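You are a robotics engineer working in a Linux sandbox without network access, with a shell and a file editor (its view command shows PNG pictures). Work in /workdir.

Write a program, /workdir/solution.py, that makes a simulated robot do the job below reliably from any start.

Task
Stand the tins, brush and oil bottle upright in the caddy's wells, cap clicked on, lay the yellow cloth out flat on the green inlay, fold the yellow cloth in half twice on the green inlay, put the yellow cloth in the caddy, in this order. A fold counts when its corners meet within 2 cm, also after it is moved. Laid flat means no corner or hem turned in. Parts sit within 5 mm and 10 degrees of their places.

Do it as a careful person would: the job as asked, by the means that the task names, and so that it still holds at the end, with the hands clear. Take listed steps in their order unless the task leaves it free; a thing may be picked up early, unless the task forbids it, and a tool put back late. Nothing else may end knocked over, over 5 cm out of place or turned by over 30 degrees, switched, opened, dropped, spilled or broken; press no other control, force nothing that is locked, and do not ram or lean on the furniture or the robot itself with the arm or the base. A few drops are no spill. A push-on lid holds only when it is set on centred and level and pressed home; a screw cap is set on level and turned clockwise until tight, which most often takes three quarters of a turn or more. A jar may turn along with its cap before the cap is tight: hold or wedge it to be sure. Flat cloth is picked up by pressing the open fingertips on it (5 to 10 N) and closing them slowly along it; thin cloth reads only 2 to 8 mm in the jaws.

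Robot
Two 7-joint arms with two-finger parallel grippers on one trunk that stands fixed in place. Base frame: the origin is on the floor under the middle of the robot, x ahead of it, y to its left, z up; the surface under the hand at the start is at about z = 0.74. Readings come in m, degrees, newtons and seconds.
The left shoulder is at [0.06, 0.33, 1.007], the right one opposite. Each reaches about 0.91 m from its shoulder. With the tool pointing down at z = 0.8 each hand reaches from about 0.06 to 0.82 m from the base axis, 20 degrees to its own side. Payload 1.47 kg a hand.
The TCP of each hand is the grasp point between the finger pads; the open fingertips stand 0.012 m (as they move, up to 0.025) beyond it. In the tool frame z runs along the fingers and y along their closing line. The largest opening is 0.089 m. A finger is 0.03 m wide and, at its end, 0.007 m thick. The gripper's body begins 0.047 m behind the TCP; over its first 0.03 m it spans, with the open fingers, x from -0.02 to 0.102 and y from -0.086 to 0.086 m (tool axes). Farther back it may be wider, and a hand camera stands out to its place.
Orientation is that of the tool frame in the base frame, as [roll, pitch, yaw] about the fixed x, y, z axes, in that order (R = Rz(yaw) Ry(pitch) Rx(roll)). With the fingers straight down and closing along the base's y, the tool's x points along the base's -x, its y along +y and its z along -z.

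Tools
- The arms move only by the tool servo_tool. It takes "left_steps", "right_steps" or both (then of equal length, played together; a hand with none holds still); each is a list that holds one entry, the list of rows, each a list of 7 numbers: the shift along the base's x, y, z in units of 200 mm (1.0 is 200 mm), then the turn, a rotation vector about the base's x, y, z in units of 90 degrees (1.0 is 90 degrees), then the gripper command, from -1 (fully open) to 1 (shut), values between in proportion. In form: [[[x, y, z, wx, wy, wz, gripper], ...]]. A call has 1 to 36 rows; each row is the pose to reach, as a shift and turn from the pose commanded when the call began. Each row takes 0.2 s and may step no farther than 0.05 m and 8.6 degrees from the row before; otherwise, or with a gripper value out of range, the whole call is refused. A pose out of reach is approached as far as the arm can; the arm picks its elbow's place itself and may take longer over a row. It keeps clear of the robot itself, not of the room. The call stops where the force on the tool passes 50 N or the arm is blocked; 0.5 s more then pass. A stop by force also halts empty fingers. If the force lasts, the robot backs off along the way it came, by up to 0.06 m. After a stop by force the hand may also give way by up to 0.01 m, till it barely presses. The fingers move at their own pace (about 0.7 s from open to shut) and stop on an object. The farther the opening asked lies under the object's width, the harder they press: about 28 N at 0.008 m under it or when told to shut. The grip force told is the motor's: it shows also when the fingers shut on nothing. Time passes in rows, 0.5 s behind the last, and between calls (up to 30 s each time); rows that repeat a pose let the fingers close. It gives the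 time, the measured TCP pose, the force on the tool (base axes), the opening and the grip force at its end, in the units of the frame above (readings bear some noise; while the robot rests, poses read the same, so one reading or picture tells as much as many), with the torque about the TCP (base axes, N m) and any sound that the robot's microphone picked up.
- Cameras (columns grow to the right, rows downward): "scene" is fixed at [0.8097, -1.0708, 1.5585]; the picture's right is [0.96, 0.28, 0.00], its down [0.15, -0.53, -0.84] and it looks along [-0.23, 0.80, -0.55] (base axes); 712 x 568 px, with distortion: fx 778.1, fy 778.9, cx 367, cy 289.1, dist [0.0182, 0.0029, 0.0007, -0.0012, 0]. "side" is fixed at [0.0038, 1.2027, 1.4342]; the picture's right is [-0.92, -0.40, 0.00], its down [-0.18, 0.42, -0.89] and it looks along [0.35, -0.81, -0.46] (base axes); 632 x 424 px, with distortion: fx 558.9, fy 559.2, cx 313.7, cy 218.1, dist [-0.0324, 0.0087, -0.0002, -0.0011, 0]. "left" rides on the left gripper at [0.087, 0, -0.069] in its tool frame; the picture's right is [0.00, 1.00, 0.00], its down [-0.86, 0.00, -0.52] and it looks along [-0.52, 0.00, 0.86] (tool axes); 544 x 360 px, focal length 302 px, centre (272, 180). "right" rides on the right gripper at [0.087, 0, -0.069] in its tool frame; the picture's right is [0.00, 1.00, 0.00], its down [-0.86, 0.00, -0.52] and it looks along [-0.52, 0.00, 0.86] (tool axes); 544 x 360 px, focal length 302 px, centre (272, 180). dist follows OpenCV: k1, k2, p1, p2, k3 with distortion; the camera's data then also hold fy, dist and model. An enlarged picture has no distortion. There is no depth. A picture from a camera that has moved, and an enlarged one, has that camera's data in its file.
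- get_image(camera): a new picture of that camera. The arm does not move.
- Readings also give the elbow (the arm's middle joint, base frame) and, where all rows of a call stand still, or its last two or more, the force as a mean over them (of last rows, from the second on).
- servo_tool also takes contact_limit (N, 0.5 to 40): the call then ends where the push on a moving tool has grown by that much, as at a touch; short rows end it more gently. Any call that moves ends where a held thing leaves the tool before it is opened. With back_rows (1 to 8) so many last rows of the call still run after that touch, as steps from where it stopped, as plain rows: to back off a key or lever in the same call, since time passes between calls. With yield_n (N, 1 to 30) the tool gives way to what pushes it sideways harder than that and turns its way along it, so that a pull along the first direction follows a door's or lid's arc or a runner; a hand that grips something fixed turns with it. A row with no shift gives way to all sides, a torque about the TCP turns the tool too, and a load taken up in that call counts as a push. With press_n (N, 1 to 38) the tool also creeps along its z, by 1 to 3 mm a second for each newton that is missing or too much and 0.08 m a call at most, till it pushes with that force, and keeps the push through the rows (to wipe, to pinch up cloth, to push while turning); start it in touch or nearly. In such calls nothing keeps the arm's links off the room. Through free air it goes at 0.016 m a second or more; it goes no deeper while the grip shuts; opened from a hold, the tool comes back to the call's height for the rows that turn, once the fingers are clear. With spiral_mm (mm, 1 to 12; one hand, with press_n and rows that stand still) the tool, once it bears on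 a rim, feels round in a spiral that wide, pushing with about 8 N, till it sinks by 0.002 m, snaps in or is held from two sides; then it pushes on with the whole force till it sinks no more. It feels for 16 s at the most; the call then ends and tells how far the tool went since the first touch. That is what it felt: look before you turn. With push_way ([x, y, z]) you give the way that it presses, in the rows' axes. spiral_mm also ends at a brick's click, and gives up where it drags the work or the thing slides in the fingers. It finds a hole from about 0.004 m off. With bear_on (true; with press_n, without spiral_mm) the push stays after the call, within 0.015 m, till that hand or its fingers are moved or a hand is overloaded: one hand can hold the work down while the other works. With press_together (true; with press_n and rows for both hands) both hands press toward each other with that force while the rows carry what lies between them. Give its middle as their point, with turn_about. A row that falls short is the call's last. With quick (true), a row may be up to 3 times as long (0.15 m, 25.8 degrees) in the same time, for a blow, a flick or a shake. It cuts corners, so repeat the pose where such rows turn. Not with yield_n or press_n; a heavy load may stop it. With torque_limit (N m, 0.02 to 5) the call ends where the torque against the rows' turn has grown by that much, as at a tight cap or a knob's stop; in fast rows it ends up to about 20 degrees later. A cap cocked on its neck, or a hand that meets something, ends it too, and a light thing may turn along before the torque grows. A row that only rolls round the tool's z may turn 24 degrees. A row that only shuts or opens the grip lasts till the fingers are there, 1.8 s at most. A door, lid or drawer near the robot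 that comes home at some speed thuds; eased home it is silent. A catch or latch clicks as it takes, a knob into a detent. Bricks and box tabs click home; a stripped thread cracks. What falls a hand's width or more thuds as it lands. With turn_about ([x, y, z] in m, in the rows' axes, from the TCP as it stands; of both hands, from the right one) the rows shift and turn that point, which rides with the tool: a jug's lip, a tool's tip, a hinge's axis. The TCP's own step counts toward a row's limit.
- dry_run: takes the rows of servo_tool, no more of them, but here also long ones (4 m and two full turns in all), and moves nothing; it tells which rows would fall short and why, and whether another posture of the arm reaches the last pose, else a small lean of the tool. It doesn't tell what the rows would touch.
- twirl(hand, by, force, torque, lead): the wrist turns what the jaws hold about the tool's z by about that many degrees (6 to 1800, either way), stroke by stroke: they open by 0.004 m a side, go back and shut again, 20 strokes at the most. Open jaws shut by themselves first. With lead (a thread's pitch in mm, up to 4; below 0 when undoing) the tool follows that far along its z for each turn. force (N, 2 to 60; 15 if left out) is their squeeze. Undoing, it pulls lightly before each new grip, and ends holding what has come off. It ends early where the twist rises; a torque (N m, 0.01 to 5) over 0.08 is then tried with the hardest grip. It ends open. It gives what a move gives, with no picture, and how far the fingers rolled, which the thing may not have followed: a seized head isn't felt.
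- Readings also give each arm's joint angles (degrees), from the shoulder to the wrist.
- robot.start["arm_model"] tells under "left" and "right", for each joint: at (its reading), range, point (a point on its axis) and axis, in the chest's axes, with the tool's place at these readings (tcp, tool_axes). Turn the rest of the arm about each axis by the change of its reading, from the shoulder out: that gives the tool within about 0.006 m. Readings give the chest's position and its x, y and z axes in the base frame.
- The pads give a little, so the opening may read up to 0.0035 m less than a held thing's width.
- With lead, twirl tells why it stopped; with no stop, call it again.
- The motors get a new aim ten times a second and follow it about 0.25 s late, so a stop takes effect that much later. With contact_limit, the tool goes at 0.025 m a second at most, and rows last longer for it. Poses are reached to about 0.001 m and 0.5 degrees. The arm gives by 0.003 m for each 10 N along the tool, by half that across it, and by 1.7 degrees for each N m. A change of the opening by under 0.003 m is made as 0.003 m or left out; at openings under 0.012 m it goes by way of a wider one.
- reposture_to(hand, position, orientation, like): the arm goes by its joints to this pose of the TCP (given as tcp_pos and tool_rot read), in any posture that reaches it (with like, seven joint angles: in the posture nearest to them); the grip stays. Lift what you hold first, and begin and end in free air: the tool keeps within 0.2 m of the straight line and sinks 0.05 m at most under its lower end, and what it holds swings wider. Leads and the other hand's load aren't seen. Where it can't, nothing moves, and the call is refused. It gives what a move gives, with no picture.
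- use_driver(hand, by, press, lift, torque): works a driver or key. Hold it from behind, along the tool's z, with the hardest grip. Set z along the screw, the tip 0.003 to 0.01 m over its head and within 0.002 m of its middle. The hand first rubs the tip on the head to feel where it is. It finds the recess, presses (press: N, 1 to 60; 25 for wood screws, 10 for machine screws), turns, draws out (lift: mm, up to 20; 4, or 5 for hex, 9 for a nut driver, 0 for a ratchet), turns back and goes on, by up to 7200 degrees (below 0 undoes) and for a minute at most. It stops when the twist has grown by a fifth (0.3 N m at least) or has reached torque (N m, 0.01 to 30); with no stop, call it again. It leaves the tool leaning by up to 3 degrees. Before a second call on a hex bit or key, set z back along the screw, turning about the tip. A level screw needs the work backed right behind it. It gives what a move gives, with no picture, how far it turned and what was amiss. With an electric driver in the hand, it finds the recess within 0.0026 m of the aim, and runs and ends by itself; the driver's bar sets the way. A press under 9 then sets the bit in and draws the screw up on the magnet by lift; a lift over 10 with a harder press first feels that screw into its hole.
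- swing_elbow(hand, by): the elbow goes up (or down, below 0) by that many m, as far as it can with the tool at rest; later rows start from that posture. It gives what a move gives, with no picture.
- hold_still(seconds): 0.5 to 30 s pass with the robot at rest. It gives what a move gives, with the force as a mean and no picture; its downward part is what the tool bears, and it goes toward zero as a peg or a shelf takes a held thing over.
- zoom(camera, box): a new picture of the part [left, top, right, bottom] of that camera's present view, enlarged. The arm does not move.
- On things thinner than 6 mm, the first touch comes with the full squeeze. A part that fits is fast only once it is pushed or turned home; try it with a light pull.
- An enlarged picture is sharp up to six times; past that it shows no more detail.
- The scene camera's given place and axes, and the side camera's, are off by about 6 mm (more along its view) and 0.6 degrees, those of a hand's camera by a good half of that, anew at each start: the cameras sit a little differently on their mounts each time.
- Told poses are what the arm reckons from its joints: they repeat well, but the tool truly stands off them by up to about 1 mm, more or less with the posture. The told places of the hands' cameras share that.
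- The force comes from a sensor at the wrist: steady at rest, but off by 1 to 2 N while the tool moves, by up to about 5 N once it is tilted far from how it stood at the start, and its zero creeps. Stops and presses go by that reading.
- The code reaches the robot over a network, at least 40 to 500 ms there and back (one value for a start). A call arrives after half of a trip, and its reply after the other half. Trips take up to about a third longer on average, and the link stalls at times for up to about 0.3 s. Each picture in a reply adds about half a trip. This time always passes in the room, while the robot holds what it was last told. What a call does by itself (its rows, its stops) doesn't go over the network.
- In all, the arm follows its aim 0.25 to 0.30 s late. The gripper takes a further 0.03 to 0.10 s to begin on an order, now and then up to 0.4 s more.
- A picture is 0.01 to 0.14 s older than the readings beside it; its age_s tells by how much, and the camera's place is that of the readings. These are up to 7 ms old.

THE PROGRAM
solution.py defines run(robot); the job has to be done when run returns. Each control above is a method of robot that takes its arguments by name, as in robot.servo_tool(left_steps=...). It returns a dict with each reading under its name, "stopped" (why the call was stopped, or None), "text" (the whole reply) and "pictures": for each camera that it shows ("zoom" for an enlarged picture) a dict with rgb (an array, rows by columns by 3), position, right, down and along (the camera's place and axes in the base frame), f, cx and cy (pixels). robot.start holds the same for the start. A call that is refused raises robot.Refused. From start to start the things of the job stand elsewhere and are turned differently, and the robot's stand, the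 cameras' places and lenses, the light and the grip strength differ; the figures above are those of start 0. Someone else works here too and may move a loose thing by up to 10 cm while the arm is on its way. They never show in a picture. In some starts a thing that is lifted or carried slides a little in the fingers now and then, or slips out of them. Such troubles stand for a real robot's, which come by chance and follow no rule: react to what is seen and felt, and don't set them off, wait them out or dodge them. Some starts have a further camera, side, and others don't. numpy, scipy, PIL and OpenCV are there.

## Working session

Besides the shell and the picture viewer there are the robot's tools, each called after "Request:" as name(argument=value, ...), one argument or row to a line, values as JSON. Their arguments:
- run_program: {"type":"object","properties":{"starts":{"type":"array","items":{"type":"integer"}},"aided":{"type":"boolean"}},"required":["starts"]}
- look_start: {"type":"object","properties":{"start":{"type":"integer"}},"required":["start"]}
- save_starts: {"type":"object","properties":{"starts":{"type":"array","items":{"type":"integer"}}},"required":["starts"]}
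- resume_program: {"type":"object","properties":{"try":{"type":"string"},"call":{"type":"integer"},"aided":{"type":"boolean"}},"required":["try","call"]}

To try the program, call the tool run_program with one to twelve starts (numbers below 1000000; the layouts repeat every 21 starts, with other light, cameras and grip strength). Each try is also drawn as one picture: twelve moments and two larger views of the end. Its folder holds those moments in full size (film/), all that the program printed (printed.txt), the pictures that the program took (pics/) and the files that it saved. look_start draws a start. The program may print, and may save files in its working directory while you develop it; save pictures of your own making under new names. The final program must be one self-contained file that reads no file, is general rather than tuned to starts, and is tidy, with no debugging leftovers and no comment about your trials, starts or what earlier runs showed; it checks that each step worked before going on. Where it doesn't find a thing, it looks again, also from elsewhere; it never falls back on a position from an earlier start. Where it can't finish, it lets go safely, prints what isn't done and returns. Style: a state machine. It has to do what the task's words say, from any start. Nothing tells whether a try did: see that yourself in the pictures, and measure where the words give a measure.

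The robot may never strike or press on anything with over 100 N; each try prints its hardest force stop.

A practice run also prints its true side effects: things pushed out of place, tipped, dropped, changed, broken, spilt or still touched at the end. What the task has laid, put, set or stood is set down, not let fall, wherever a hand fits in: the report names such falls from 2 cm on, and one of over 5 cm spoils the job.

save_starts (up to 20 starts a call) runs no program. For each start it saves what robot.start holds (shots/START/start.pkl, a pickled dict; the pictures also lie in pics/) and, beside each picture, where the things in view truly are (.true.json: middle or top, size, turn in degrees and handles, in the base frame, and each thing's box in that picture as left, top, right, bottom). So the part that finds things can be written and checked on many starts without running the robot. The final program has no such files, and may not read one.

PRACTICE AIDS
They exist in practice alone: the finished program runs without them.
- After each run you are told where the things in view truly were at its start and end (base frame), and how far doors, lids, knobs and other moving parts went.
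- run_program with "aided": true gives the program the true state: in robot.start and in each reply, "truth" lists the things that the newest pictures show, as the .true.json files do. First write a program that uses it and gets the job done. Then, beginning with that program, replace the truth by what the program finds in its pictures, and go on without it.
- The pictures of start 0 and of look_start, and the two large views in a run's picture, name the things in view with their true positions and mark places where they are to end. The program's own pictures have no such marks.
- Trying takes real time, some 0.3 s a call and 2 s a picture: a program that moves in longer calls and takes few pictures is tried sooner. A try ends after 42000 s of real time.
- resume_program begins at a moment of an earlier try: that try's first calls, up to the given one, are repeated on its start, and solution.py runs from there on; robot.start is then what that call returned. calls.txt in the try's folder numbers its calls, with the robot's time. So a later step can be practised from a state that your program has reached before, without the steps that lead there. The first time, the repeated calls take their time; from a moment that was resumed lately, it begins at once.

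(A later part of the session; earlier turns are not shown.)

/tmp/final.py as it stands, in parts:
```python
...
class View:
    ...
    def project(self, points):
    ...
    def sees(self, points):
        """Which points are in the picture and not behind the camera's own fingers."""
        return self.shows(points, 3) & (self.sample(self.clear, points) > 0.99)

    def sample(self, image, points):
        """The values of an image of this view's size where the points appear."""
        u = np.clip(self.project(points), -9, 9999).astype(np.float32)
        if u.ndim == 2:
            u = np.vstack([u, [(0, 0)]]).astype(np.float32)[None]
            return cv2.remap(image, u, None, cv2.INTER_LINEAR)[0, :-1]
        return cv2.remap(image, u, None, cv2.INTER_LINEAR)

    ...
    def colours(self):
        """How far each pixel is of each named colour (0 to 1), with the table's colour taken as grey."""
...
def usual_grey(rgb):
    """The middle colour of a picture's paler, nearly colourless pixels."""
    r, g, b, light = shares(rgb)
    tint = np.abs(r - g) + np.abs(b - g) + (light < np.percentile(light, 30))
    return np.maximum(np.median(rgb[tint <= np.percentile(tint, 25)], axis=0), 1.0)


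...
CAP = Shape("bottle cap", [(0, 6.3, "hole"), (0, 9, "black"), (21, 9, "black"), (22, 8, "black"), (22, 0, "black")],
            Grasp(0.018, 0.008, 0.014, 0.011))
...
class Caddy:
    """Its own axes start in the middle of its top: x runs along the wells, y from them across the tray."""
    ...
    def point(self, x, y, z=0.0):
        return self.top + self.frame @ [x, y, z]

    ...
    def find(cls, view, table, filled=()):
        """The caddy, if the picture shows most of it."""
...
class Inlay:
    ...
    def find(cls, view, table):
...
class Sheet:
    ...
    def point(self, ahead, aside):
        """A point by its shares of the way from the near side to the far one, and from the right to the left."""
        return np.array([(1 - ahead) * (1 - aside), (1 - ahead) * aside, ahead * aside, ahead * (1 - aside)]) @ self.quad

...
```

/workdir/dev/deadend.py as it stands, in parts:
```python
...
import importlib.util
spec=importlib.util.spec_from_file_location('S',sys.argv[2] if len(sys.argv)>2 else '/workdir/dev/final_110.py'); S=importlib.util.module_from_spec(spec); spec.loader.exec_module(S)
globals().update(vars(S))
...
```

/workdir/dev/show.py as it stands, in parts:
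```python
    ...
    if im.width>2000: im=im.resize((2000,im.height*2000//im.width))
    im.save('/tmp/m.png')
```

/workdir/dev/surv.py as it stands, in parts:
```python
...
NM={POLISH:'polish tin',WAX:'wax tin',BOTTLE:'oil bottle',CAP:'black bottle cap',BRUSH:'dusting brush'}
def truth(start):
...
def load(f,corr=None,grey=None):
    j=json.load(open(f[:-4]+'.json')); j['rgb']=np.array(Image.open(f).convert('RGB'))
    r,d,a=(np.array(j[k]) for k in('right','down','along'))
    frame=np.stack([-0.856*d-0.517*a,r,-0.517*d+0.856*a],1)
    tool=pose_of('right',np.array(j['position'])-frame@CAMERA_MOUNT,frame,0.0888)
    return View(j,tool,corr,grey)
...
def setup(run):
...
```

```bash
cd /workdir; cat > /tmp/t.py <<'E'
import sys; sys.path.insert(0,'/workdir/dev')
from surv import *
rows=[]
for run in '120_start82 120_start87 120_start90 120_start91 104_start43 109_start69 109_start72 109_start73 105_start45 105_start48 105_start52 120_start88'.split():
    room,sc,corr,grey,l0,l1=setup(run); T=truth(int(run.split('start')[1])); c=np.array(T[NM[CAP]]['centre'])
    k=[f for f in l0 if f<l1[0]][-1]; t=[]
    for f in (k,l1[0]):
        v=load(f,corr,grey); u=v.project(c).round().astype(int); sl=np.s_[max(u[1]-25,0):max(u[1]-25,0)+50,max(0,u[0]-25):max(0,u[0]-25)+50]
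        crop=lambda im: cv2.resize(np.pad(im[sl],[(0,50-im[sl].shape[0]),(0,50-im[sl].shape[1]),(0,0)]),(200,200),interpolation=0)
        t+=[crop(v.rgb),crop(np.repeat((v.colours['black']*255).astype(np.uint8)[...,None],3,2))]
        caddy=room.caddy; beside=np.array([caddy.point(x, y, -caddy.HEIGHT) for x in (-0.2, -0.17, -0.145, 0.145, 0.17, 0.2) for y in np.linspace(-0.12, 0.12, 13)])
        print(run,grey.round(),np.median(v.sample(v.rgb,beside[v.sees(beside)]),axis=0),'cap',v.rgb[u[1]-1:u[1]+2,u[0]-1:u[0]+2].mean((0,1)).round(),v.sees(c[None]))
    rows.append(np.hstack(t))
Image.fromarray(np.hstack([np.vstack(rows[:6]),np.vstack(rows[6:])])).save('/tmp/m.png')
room,sc,corr,grey,l0,l1=setup('120_start88')
for f in sorted(glob.glob('/workdir/runs/120_start88/pics/*_right.png'))[:12]:
    v=load(f,corr,grey); caddy=room.caddy; beside=np.array([caddy.point(x, y, -caddy.HEIGHT) for x in (-0.2, -0.17, -0.145, 0.145, 0.17, 0.2) for y in np.linspace(-0.12, 0.12, 13)])
    print(f[-14:],v.position.round(2),v.sees(beside).sum(),np.median(v.sample(v.rgb,beside[v.sees(beside)]),axis=0),usual_grey(v.rgb),v.rgb.mean().round(), Caddy.find(load(f),0.74) is not None)
E
python3 /tmp/t.py
```

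```text
120_start82 [106.  94.  85.] [111.5 101.   93. ] cap [59. 58. 57.] [ True]
120_start82 [106.  94.  85.] [101.  87.  86.] cap [55. 53. 53.] [ True]
120_start87 [95. 95. 92.] [88. 87. 85.] cap [66. 65. 63.] [ True]
120_start87 [95. 95. 92.] [114. 110. 103.] cap [81. 82. 81.] [ True]
120_start90 [86. 90. 87.] [96.  99.5 96.5] cap [59. 62. 63.] [ True]
120_start90 [86. 90. 87.] [86. 87. 84.] cap [50. 52. 51.] [False]
120_start91 [133. 130. 127.] [124. 122. 119.] cap [65. 63. 62.] [ True]
120_start91 [133. 130. 127.] [135. 130. 125.] cap [53. 52. 50.] [ True]
104_start43 [115. 116. 110.] [106.  105.  100.5] cap [56. 56. 54.] [ True]
104_start43 [115. 116. 110.] [123. 119. 114.] cap [70. 70. 67.] [ True]
109_start69 [90. 83. 80.] [86.  76.5 75.5] cap [44. 43. 43.] [ True]
109_start69 [90. 83. 80.] [87. 82. 78.] cap [53. 52. 52.] [False]
109_start72 [108. 111. 110.] [118. 121. 121.] cap [56. 56. 55.] [False]
109_start72 [108. 111. 110.] [112. 115. 113.] cap [51. 51. 49.] [False]
109_start73 [94. 88. 84.] [91.5 87.5 84. ] cap [nan nan nan] [False]
109_start73 [94. 88. 84.] [91. 87. 83.] cap [33. 31. 29.] [False]
105_start45 [108. 111. 107.] [94.5 98.  94. ] cap [66. 68. 68.] [ True]
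105_start45 [108. 111. 107.] [110. 105. 101.] cap [63. 65. 65.] [ True]
105_start48 [86. 88. 90.] [86. 88. 88.] cap [48. 51. 54.] [ True]
105_start48 [86. 88. 90.] [82. 87. 86.] cap [55. 59. 62.] [False]
105_start52 [97. 95. 90.] [96.  94.  89.5] cap [nan nan nan] [False]
105_start52 [97. 95. 90.] [108.  105.5 100. ] cap [29. 27. 24.] [False]
120_start88 [109. 112. 115.] [109. 112. 115.] cap [34. 35. 35.] [ True]
120_start88 [109. 112. 115.] [102. 105. 106.] cap [34. 35. 36.] [ True]
/000_right.png [ 0.43 -0.33  1.1 ] 69 [113. 120. 124.] [128. 128. 126.] 108.0 True
/008_right.png [ 0.55 -0.27  1.22] 69 [109. 112. 115.] [162. 162. 160.] 110.0 False
/012_right.png [ 0.47 -0.2   1.22] 39 [102. 105. 106.] [165. 164. 163.] 109.0 False
/016_right.png [ 0.42 -0.33  1.22] 63 [105. 120. 124.] [177. 177. 176.] 123.0 True
/020_right.png [ 0.6  -0.16  1.  ] 51 [101. 107. 111.] [125. 125. 123.] 110.0 True
/024_right.png [ 0.65 -0.29  1.03] 40 [ 97.5 102.5 105.5] [115. 115. 112.] 96.0 False
/028_right.png [ 0.6  -0.42  0.99] 64 [100.5 108.5 112. ] [101. 103. 102.] 99.0 True
/032_right.png [ 0.55 -0.27  1.22] 70 [100.5 101.  103.5] [148. 148. 147.] 101.0 False
/034_right.png [ 0.47 -0.2   1.22] 39 [109. 111. 112.] [173. 173. 172.] 115.0 False
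/037_right.png [ 0.46 -0.12  0.99] 34 [109.5 107.5 109. ] [170. 170. 169.] 112.0 False
/042_right.png [ 0.55 -0.27  1.22] 70 [106.5 109.5 110.5] [159. 158. 157.] 108.0 False
/045_right.png [ 0.47 -0.2   1.22] 39 [106. 110. 111.] [171. 170. 169.] 113.0 False/tmp/t.py:12: RuntimeWarning: Mean of empty slice.
  print(run,grey.round(),np.median(v.sample(v.rgb,beside[v.sees(beside)]),axis=0),'cap',v.rgb[u[1]-1:u[1]+2,u[0]-1:u[0]+2].mean((0,1)).round(),v.sees(c[None]))
numpy/_core/_methods.py:136: RuntimeWarning: invalid value encountered in divide
  ret = um.true_divide(
```

View /tmp/m.png

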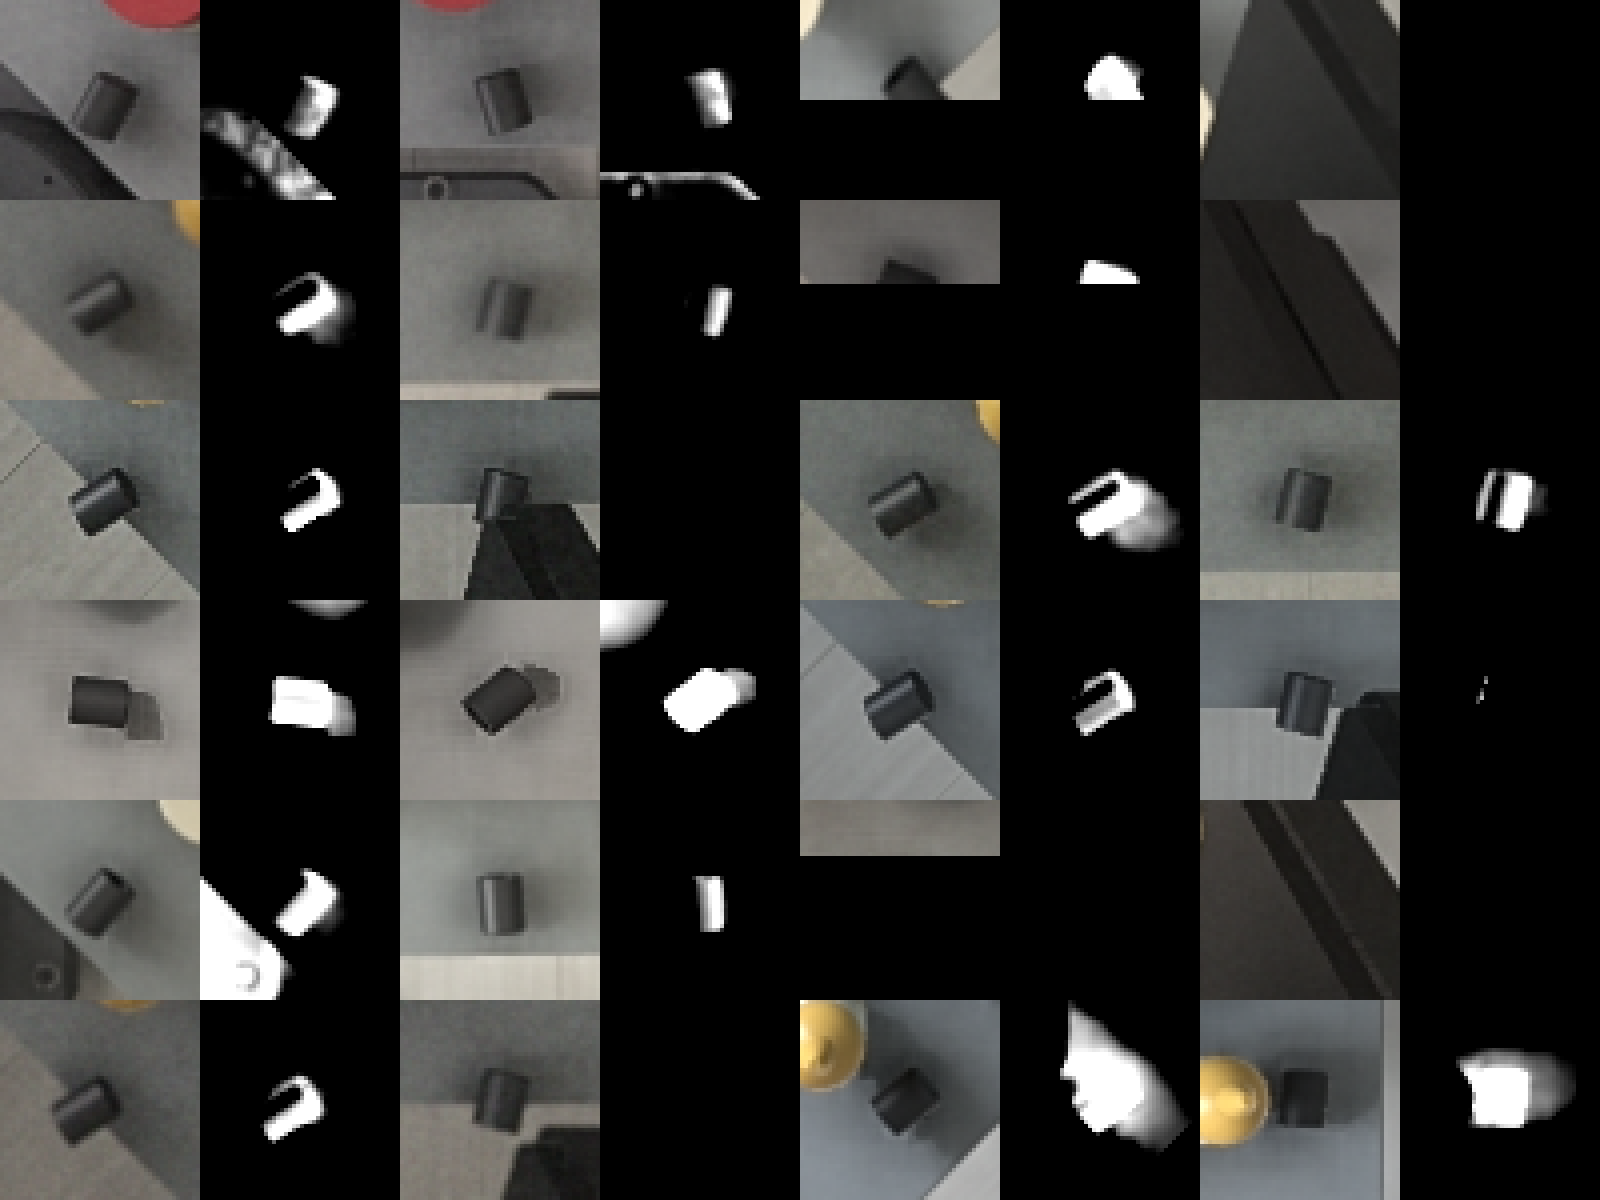

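```bash
cd /workdir && wc -l src/* && cat src/50_room.py
```

```text
   350 src/10_motion.py
   210 src/20_camera.py
    80 src/30_edges.py
   157 src/40_shapes.py
   151 src/50_room.py
   121 src/55_scout.py
   125 src/60_grips.py
   276 src/65_stower.py
   214 src/70_cloth.py
   284 src/75_pincher.py
   384 src/80_folder.py
   245 src/90_job.py
  2597 total


# ----------------------------------------------------------------------------
# The caddy, and where everything stands
# ----------------------------------------------------------------------------

class Caddy:
    """Its own axes start in the middle of its top: x runs along the wells, y from them across the tray."""

    HALF = np.array([0.125, 0.1325])
    HEIGHT, DEPTH, WALL = 0.026, 0.021, 0.005
    TRAY_EDGE, WELL_ROW = -0.0625, -0.0975
    WELLS = {POLISH: (-0.089, 0.0255), WAX: (-0.02, 0.021), BOTTLE: (0.042, 0.0169), BRUSH: (0.098, 0.0079)}

    def __init__(self, top, yaw):
        self.top, self.yaw = np.array(top, float), yaw
        self.frame = turning(np.radians(yaw) * UP)

    def point(self, x, y, z=0.0):
        return self.top + self.frame @ [x, y, z]

    def local(self, points):
        return (points - self.top) @ self.frame

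    def well(self, shape):
        """The middle of the floor of the shape's well."""
        return self.point(self.WELLS[shape][0], self.WELL_ROW, -self.DEPTH)

    def tray(self, x=0.0, y=0.0):
        return self.point(x, (self.TRAY_EDGE + self.HALF[1] - self.WALL) / 2 + y, -self.DEPTH)

    def over_tray(self, points):
        x, y, _ = np.moveaxis(self.local(points), -1, 0)
        return (np.abs(x) < self.HALF[0] - self.WALL) & (y > self.TRAY_EDGE) & (y < self.HALF[1] - self.WALL)

    def distance(self, points):
        (a, b), w, p = self.HALF, self.WALL, self.local(points)
        boxes = np.array([(-a, -b, 0, a, self.TRAY_EDGE), (-a, -b, 0, w - a, b), (a - w, -b, 0, a, b),
                          (-a, b - w, 0, a, b), (-a, -b, -self.DEPTH, a, b)])
        p = p[..., None, :]
        excess = np.concatenate([np.maximum(boxes[:, :2] - p[..., :2], p[..., :2] - boxes[:, 3:]),
                                 p[..., 2:] - boxes[:, 2:3]], -1)
        return beyond(excess).min(-1)

    def edges(self, filled=()):
        (a, b), w = self.HALF, self.WALL
        found = [ring((x, self.WELL_ROW, 0), r, 36) for shape, (x, r) in self.WELLS.items() if shape not in filled]
        found += [line((s * a, 0.006 - b, 0), (s * a, b - 0.006, 0), 30) for s in (-1, 1)]
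        found += [line((s * (a - w), self.TRAY_EDGE + 0.006, 0), (s * (a - w), b - w - 0.006, 0), 22) for s in (-1, 1)]
        found += [line((0.01 - a, y, 0), (a - 0.01, y, 0), 30) for y in (-b, self.TRAY_EDGE, b - w, b)]
        return np.vstack([f[0] for f in found]), np.vstack([f[1] for f in found])

    def fit(self, views, slide, filled=(), spread=None):
        """The caddy that suits the pictures' edges, and how well. A spread for the caddy's shift and turn
        that goes on with one for the camera's shift and turn also gives the camera's mounting error."""
        points, tangents = self.edges(filled)

        def carry(x, view, p):
            if len(x) > 4:
                view.correct(x[4:])
            return self.top + x[:3] + p @ (turning(x[3] * UP) @ self.frame).T

        x, share = fit_edges(views, lambda *_: (points, tangents @ self.frame.T), carry,
                             spread or (slide, slide, 0.0002, 4 * slide), slide)
        return Caddy(self.top + x[:3], self.yaw + np.degrees(x[3])), share, x[4:]

    @classmethod
    def find(cls, view, table, filled=()):
        """The caddy, if the picture shows most of it."""
        plan = Plan((0.15, -0.85), (1.15, 0.45), 0.003)
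        teal = view.sample(view.colours["teal"], plan.points(table + cls.HEIGHT)) > 0.5
        for piece in pieces(opened(closed(teal, 3), 2), 1000)[:2]:
            middle, size, angle = cv2.minAreaRect(outline(piece).astype(np.float32))
            if np.abs(np.sort(size) * plan.cell - 2 * cls.HALF).max() < 0.03:
                top = at(plan.place(middle), table + cls.HEIGHT)
                fits = [cls(top, wrap(angle + 90 * k)).fit([view], 0.012, filled) for k in range(4)]
                caddy, share, _ = max(fits, key=lambda fit: fit[1])
                if share > 0.45:
                    return caddy
        return None


class Room:
    """What is known of the table: its height, the caddy and the places of the parts."""

    def __init__(self):
        self.table = 0.74
        self.caddy = None
        self.places = {}
        self.stowed = []

    def goal(self, shape):
        if shape is CAP:
            return self.goal(BOTTLE)[0] + UP * (CAP_SEAT - BOTTLE.length / 2 + CAP.length / 2), UP
        return self.caddy.well(shape) + UP * shape.length / 2, UP

    def set_caddy(self, caddy):
        self.caddy = caddy
        self.places.update({shape: self.goal(shape) for shape in self.stowed})

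    def clearance(self, centres, radii=0.0, without=None):
        """From spheres to the nearest thing, leaving out the part named."""
        distances = [centres[..., 2] - self.table, self.caddy.distance(centres)]
        distances += [shape.distance(place, centres) for shape, place in self.places.items() if shape is not without]
        return float((np.min(distances, axis=0) - radii).min())

    def resting(self, shape, xy, axis):
        """The centres that the shape has when it rests over the points xy."""
        centres = np.concatenate([xy, np.full((len(xy), 1), self.table)], 1)
        caddy = self.caddy
        inside = (np.abs(caddy.local(centres)[:, :2]) < caddy.HALF).all(1)
        sunk = caddy.over_tray(centres)
        for owner, (_, radius) in caddy.WELLS.items():
            if standing(axis) and radius > shape.hold.width / 2:
                sunk |= np.linalg.norm(xy - caddy.well(owner)[:2], axis=1) < radius - shape.radius + 0.005
        centres[:, 2] += inside * caddy.HEIGHT - sunk * caddy.DEPTH + shape.half_height(axis)
        return centres

    def seeds(self, shape, views):
        """Patches of the shape's colours and of about its size: (view, pixel, height along the shape)."""
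        points, _, areas, colours = shape.skin
        keys = sorted(set(colours) & {"red", "cream", "yellow", "blue", "black"})
        for view, colour, least in itertools.product(views, keys, (0.4, 0.9)):
            _, _, stats, middles = cv2.connectedComponentsWithStats((view.colours[colour] > least).astype(np.uint8))
            band = colours == colour
            spots = view.on_level(middles, self.table + 0.02)
            size = stats[:, cv2.CC_STAT_AREA] * (np.linalg.norm(spots - view.position, axis=1) / view.focal[0]) ** 2
            ratio = np.abs(np.log(size / (0.12 * areas[band].sum()) + 1e-9))
            near = (np.abs(spots[:, :2] - [0.62, -0.1]) < [0.42, 0.6]).all(1)
            for k in [k for k in np.argsort(ratio) if ratio[k] < 1.7 and near[k]][:5]:
                yield view, middles[k], np.average(points[band, 2], weights=areas[band])

    def search(self, shape, views):
        """Places where the shape may rest, by the pictures' colours: [(likeness, place)], best first."""
        grid = np.stack(np.meshgrid(*[np.linspace(-1, 1, 7)] * 2), -1).reshape(-1, 2)

        def best_near(xy, axis, span):
            centres = self.resting(shape, xy + span * grid, axis)
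            seeing = [view for view in views if view.sees(centres).mean() > 0.7]
            scores = sum((shape.likeness(view, centres, axis) for view in seeing), np.zeros(len(grid)))
            return scores.max() / (len(seeing) + 0.3 * (len(views) > 1) + 1e-9), (centres[np.argmax(scores)], axis)

        found, tried = [], collections.defaultdict(list)
        for (view, pixel, height), axis in itertools.product(self.seeds(shape, views), shape.resting_axes()):
            spot = view.on_level(pixel, self.table + shape.half_height(axis) + height * axis[2]) - height * axis
            if all(norm(spot - other) > 0.005 for other in tried[tuple(axis)]):
                tried[tuple(axis)].append(spot)
                found.append(best_near(spot[:2], axis, 0.01))
        found = [max((best_near(centre[:2], turning(np.radians(turn) * UP) @ axis, 0.003) for turn in (0, -5, 5)), key=lambda f: f[0])
                 for _, (centre, axis) in sorted(found, key=lambda f: -f[0])[:16]]
        return sorted(found, key=lambda f: -f[0])
```

```bash
cd /workdir && cat src/20_camera.py && cat dev/surv.py
```

```text
# ----------------------------------------------------------------------------
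# Pictures
# ----------------------------------------------------------------------------

class View:
    """A picture together with the place of its camera."""

    def __init__(self, picture, tool=None, correction=None, grey=None):
        self.rgb = np.ascontiguousarray(picture["rgb"])
        self.grey = usual_grey(self.rgb) if grey is None else grey
        self.position = np.array(picture["position"], float)
        self.axes = np.array([picture["right"], picture["down"], picture["along"]], float).T
        self.focal = np.array([picture["f"], picture.get("fy", picture["f"])], float)
        self.centre = np.array([picture["cx"], picture["cy"]], float) - 0.5
        self.distortion = np.array(picture.get("dist", np.zeros(5)), float)
        self.tool = tool
        self.told = self.position, self.axes
        if correction is not None:
            self.correct(correction)

    def correct(self, correction):
        """Applies a shift and a turn, both in the camera's own axes, to its told place."""
        position, frame = self.told
        self.position = position + frame @ correction[:3]
        self.axes = frame @ Rotation.from_rotvec(correction[3:6]).as_matrix()

    def project(self, points):
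        local = (np.asarray(points, float) - self.position) @ self.axes
        xy = local[..., :2] / np.maximum(local[..., 2:], 1e-4)
        if self.distortion.any():
            k1, k2, p1, p2, k3 = self.distortion
            x, y = np.clip(xy[..., 0], -1.2, 1.2), np.clip(xy[..., 1], -1.2, 1.2)
            r2 = x * x + y * y
            radial = 1 + r2 * (k1 + r2 * (k2 + r2 * k3))
            xy = np.stack([x * radial + 2 * p1 * x * y + p2 * (r2 + 2 * x * x),
                           y * radial + p1 * (r2 + 2 * y * y) + 2 * p2 * x * y], -1)
        return xy * self.focal + self.centre

    def rays(self, pixels):
        xy = (np.asarray(pixels, float) - self.centre) / self.focal
        if self.distortion.any():
            xy = cv2.undistortPoints(xy.reshape(-1, 1, 2), np.eye(3), self.distortion).reshape(xy.shape)
        return np.concatenate([xy, np.ones_like(xy[..., :1])], -1) @ self.axes.T

    def on_level(self, pixels, z):
        """Where the pixels' rays meet the height z."""
        rays = self.rays(pixels)
        return self.position + rays * ((z - self.position[2]) / np.minimum(rays[..., 2:], -1e-3))

    def shows(self, points, margin=0):
        u = self.project(points)
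        height, width = self.rgb.shape[:2]
        return ((u[..., 0] > margin) & (u[..., 0] < width - 1 - margin)
                & (u[..., 1] > margin) & (u[..., 1] < height - 1 - margin))

    def sees(self, points):
        """Which points are in the picture and not behind the camera's own fingers."""
        return self.shows(points, 3) & (self.sample(self.clear, points) > 0.99)

    def sample(self, image, points):
        """The values of an image of this view's size where the points appear."""
        u = np.clip(self.project(points), -9, 9999).astype(np.float32)
        if u.ndim == 2:
            u = np.vstack([u, [(0, 0)]]).astype(np.float32)[None]
            return cv2.remap(image, u, None, cv2.INTER_LINEAR)[0, :-1]
        return cv2.remap(image, u, None, cv2.INTER_LINEAR)

    def tones(self):
        return cv2.GaussianBlur(self.rgb.astype(np.float32), (0, 0), 0.9) / np.float32(self.rgb.mean() + 10)

    def colours(self):
        """How far each pixel is of each named colour (0 to 1), with the table's colour taken as grey."""
        r, g, b, light = shares(self.rgb * (100 / self.grey))
        light = light / 100
        plain = ramp(np.abs(r - g), 0.07, 0.04) * ramp(np.abs(r - b - 0.02), 0.1, 0.06)
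        glaring = ramp(self.rgb[..., 0].astype(np.float32), 240, 252) * ramp(r - b, 0.03, 0.08)
        maps = {"red": ramp(r - g, 0.15, 0.25),
                "yellow": np.maximum(ramp(r - b, 0.1, 0.2) * ramp(r - g, -0.02, 0.03), glaring) * ramp(r - g, 0.22, 0.16),
                "cream": plain * ramp(light + 8 * (r - b), 1.45, 1.95),
                "black": plain * ramp(light, 0.75, 0.5),
                "steel": plain * ramp(light, 0.5, 0.8),
                "tan": ramp(r - b, 0.05, 0.1) * ramp(r - b, 0.28, 0.22) * ramp(r - g, 0.0, 0.03),
                "blue": ramp(b - r, 0.12, 0.2) * ramp(b - g, 0.05, 0.11),
                "teal": ramp(b - r, 0.06, 0.11) * ramp(g - r, 0.04, 0.08) * ramp(b - g, 0.08, 0.05),
                "green": ramp(g - r, 0.03, 0.08) * ramp(g - b, 0.015, 0.045)}
        return {name: (image * self.clear).astype(np.float32) for name, image in maps.items()}

    def clear(self):
        """1 in the picture, but 0 where a hand camera's own fingers may hide the room."""
        mask = np.zeros(self.rgb.shape[:2], np.uint8)
        if self.tool is not None:
            half, tip = self.tool[6] / 2, tip_length(self.tool[6])
            for s in (-1, 1):
                for ys, zs in (((half - 0.003, half + 0.014), (tip + 0.002, -0.03)),
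                               ((half - 0.003, half + 0.035), (tip - 0.036, -0.055))):
                    box = np.array([(x, s * y, z) for x in (-0.018, 0.018) for y in ys for z in zs])
                    u = self.project(self.tool[:3] + box @ axes(self.tool).T)
                    cv2.fillConvexPoly(mask, cv2.convexHull(np.round(u).astype(np.int32)), 1)
        return 1 - cv2.dilate(mask, disc(1)).astype(np.float32)


class Plan:
    """A level grid on the table onto which pictures are laid; its rows run along x, its columns along y."""

    def __init__(self, low, high, cell):
        self.low, self.cell = np.array(low, float), cell
        self.shape = tuple(np.round((np.array(high) - self.low) / cell).astype(int))

    def points(self, z):
        i, j = np.indices(self.shape)
        return np.stack([self.low[0] + i * self.cell, self.low[1] + j * self.cell, np.full(self.shape, z)], -1)

    def place(self, index):
        return self.low + np.asarray(index, float) * self.cell

    def index(self, xy):
        return (np.asarray(xy, float)[..., :2] - self.low) / self.cell

    def value(self, image, xy):
        index = np.moveaxis(np.atleast_2d(self.index(xy)), -1, 0)
        return ndimage.map_coordinates(np.asarray(image, np.float32), index, order=1)

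    def lay(self, view, z):
        """The picture laid onto the height z, and where it is valid."""
        points = self.points(z)
        return view.sample(view.rgb, points), view.sees(points)


class Eyes:
    """Takes pictures, with each camera's mounting error taken out as far as it is known."""

    def __init__(self, arms):
        self.arms = arms
        self.correction = {}
        self.grey = {}

    def view(self, camera, picture):
        tool = moved(self.arms.pose(camera), opening=self.arms.width(camera)) if camera in HANDS else None
        return View(picture, tool, self.correction.get(camera), self.grey.get(camera))

    def look(self, camera):
        return self.view(camera, self.arms.call("get_image", camera=camera)["pictures"][camera])

    def zoom(self, camera, whole, points):
        """An enlarged picture of the part of the view `whole` that holds the points."""
        height, width = whole.rgb.shape[:2]
        u = whole.project(points)
        size = np.clip(max(np.ptp(u[:, 0]) / width, np.ptp(u[:, 1]) / height), 1 / 6, 1)
        half = size * np.array([width, height]) / 2
        middle = np.clip((u.min(0) + u.max(0)) / 2, half, np.array([width, height]) - half)
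        box = [int(round(v)) for v in (*(middle - half), *(middle + half))]
        return self.view(camera, self.arms.call("zoom", camera=camera, box=box)["pictures"]["zoom"])


def viewing(target, distance, face=0.0, slant=0.0, opening=WIDE):
    """The hand pose whose camera looks at the target; with no slant it looks straight down,
    with a positive one it stands off to the camera's side of the hand."""
    q = pose((0, 0, 0), face, 31.1 - slant, opening)
    frame = axes(q)
    along = frame @ np.array([-0.517, 0.0, 0.856])
    q[:3] = np.asarray(target, float) - distance * along - frame @ CAMERA_MOUNT
    return q


def shares(rgb, blur=0.8):
    """Each colour's share of a pixel's brightness, and that brightness."""
    image = cv2.GaussianBlur(rgb.astype(np.float32), (0, 0), blur) if blur else rgb.astype(np.float32)
    total = image.sum(-1) + 6
    return image[..., 0] / total, image[..., 1] / total, image[..., 2] / total, total / 3


def ramp(x, low, high):
    return np.clip((x - low) / (high - low), 0, 1)


def usual_grey(rgb):
    """The middle colour of a picture's paler, nearly colourless pixels."""
    r, g, b, light = shares(rgb)
    tint = np.abs(r - g) + np.abs(b - g) + (light < np.percentile(light, 30))
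    return np.maximum(np.median(rgb[tint <= np.percentile(tint, 25)], axis=0), 1.0)


def pieces(mask, least=1):
    """The connected pieces of a mask, largest first."""
    count, labels, stats, _ = cv2.connectedComponentsWithStats(mask.astype(np.uint8))
    order = sorted(range(1, count), key=lambda k: -stats[k, cv2.CC_STAT_AREA])
    return [labels == k for k in order[:12] if stats[k, cv2.CC_STAT_AREA] >= least]


def disc(radius):
    return cv2.getStructuringElement(cv2.MORPH_ELLIPSE, (2 * radius + 1, 2 * radius + 1))


def opened(mask, radius):
    return cv2.morphologyEx(mask.astype(np.uint8), cv2.MORPH_OPEN, disc(radius)) > 0


def closed(mask, radius):
    return cv2.morphologyEx(mask.astype(np.uint8), cv2.MORPH_CLOSE, disc(radius)) > 0


def outline(mask):
    """The outer border of a mask as (row, column) points."""
    borders, _ = cv2.findContours(mask.astype(np.uint8), cv2.RETR_EXTERNAL, cv2.CHAIN_APPROX_NONE)
    return max(borders, key=len)[:, 0, ::-1].astype(float)
"offline: the first survey of each run against the truth"
import sys,time,json,glob,re,os
import importlib.util
from PIL import Image
spec=importlib.util.spec_from_file_location('S','/tmp/final.py'); S=importlib.util.module_from_spec(spec); spec.loader.exec_module(S)
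globals().update({k:v for k,v in vars(S).items() if k[:2]!='__'})
NM={POLISH:'polish tin',WAX:'wax tin',BOTTLE:'oil bottle',CAP:'black bottle cap',BRUSH:'dusting brush'}
def truth(start):
    T={}
    for d in glob.glob('/workdir/shots/*'):
        n=os.path.basename(d)
        if n.isdigit() and int(n)%21==start%21:
            for f in glob.glob(d+'/**/*.true.json',recursive=True):
                t=json.load(open(f)); t=t if isinstance(t,list) else t.get('things',t)
                for x in t: T[x['name']+('T' if 'top' in x else '')]=x
    return T
def load(f,corr=None,grey=None):
    j=json.load(open(f[:-4]+'.json')); j['rgb']=np.array(Image.open(f).convert('RGB'))
    r,d,a=(np.array(j[k]) for k in('right','down','along'))
    frame=np.stack([-0.856*d-0.517*a,r,-0.517*d+0.856*a],1)
    tool=pose_of('right',np.array(j['position'])-frame@CAMERA_MOUNT,frame,0.0888)
    return View(j,tool,corr,grey)
def nums(s): return [float(x) for x in re.findall(r'-?\d+\.\d*(?:e[-+]?\d+)?',s)]
def setup(run):
    d='/workdir/runs/'+run; fs=sorted(glob.glob(d+'/pics/*_right.png'))[1:]
    pos=[np.array(json.load(open(f[:-4]+'.json'))['position']) for f in fs]
    l0=[f for f,p in zip(fs,pos) if norm(p-[0.55,-0.27,1.22])<0.02]; l1=[f for f,p in zip(fs,pos) if norm(p-[0.47,-0.2,1.22])<0.02]
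    room=Room(); corr=None
    if os.path.exists(d+'/log.txt'):
        r=nums(re.search(r'   caddy \[[^]]*\][^[]*\[[^]]*\]',open(d+'/log.txt').read()).group(0)); corr=np.array(r[5:11]); room.set_caddy(Caddy(r[:3],r[3])); room.table=r[2]-0.026
    else:
        top=truth(int(run.split('start')[1]))['caddyT']['top']; room.set_caddy(Caddy((top[0],top[1]-0.0325,0.766),0)); corr=np.zeros(6)
    class Sc(Scout): pass
    eyes=Eyes(None); sc=Scout(None,eyes,room); sc.adjust('right',corr,load(l0[0],corr))
    return room,sc,corr,eyes.grey['right'],l0,l1
if __name__=='__main__':
  for run in [os.path.basename(d) for p in sys.argv[1:] for d in sorted(glob.glob('/workdir/runs/'+p))]:
    t0=time.time(); room,sc,corr,grey,l0,l1=setup(run); T=truth(int(run.split('start')[1])); st=Stower(sc)
    k=[f for f in l0 if f<l1[0]][-1]; views=[load(f,corr,grey) for f in (k,l1[0])]; out=''
    for shape in PARTS:
        found=st.candidates(shape,views); c=np.array(T[NM[shape]]['centre'])
        good=[f[0] for f in found if norm((f[1][0]-c)[:2])<0.015]; bad=[f[0] for f in found if norm((f[1][0]-c)[:2])>0.04]
        g,b=max(good,default=0),max(bad,default=0); out+=f' | {shape.name[:6]} {g:.2f} {b:.2f}'+(' **' if g<0.5 or b>g-0.08 else '   ')
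        if found and found[0][0]>0.5: room.places[shape]=found[0][1]
    print(run,out,round(time.time()-t0),flush=True)
```

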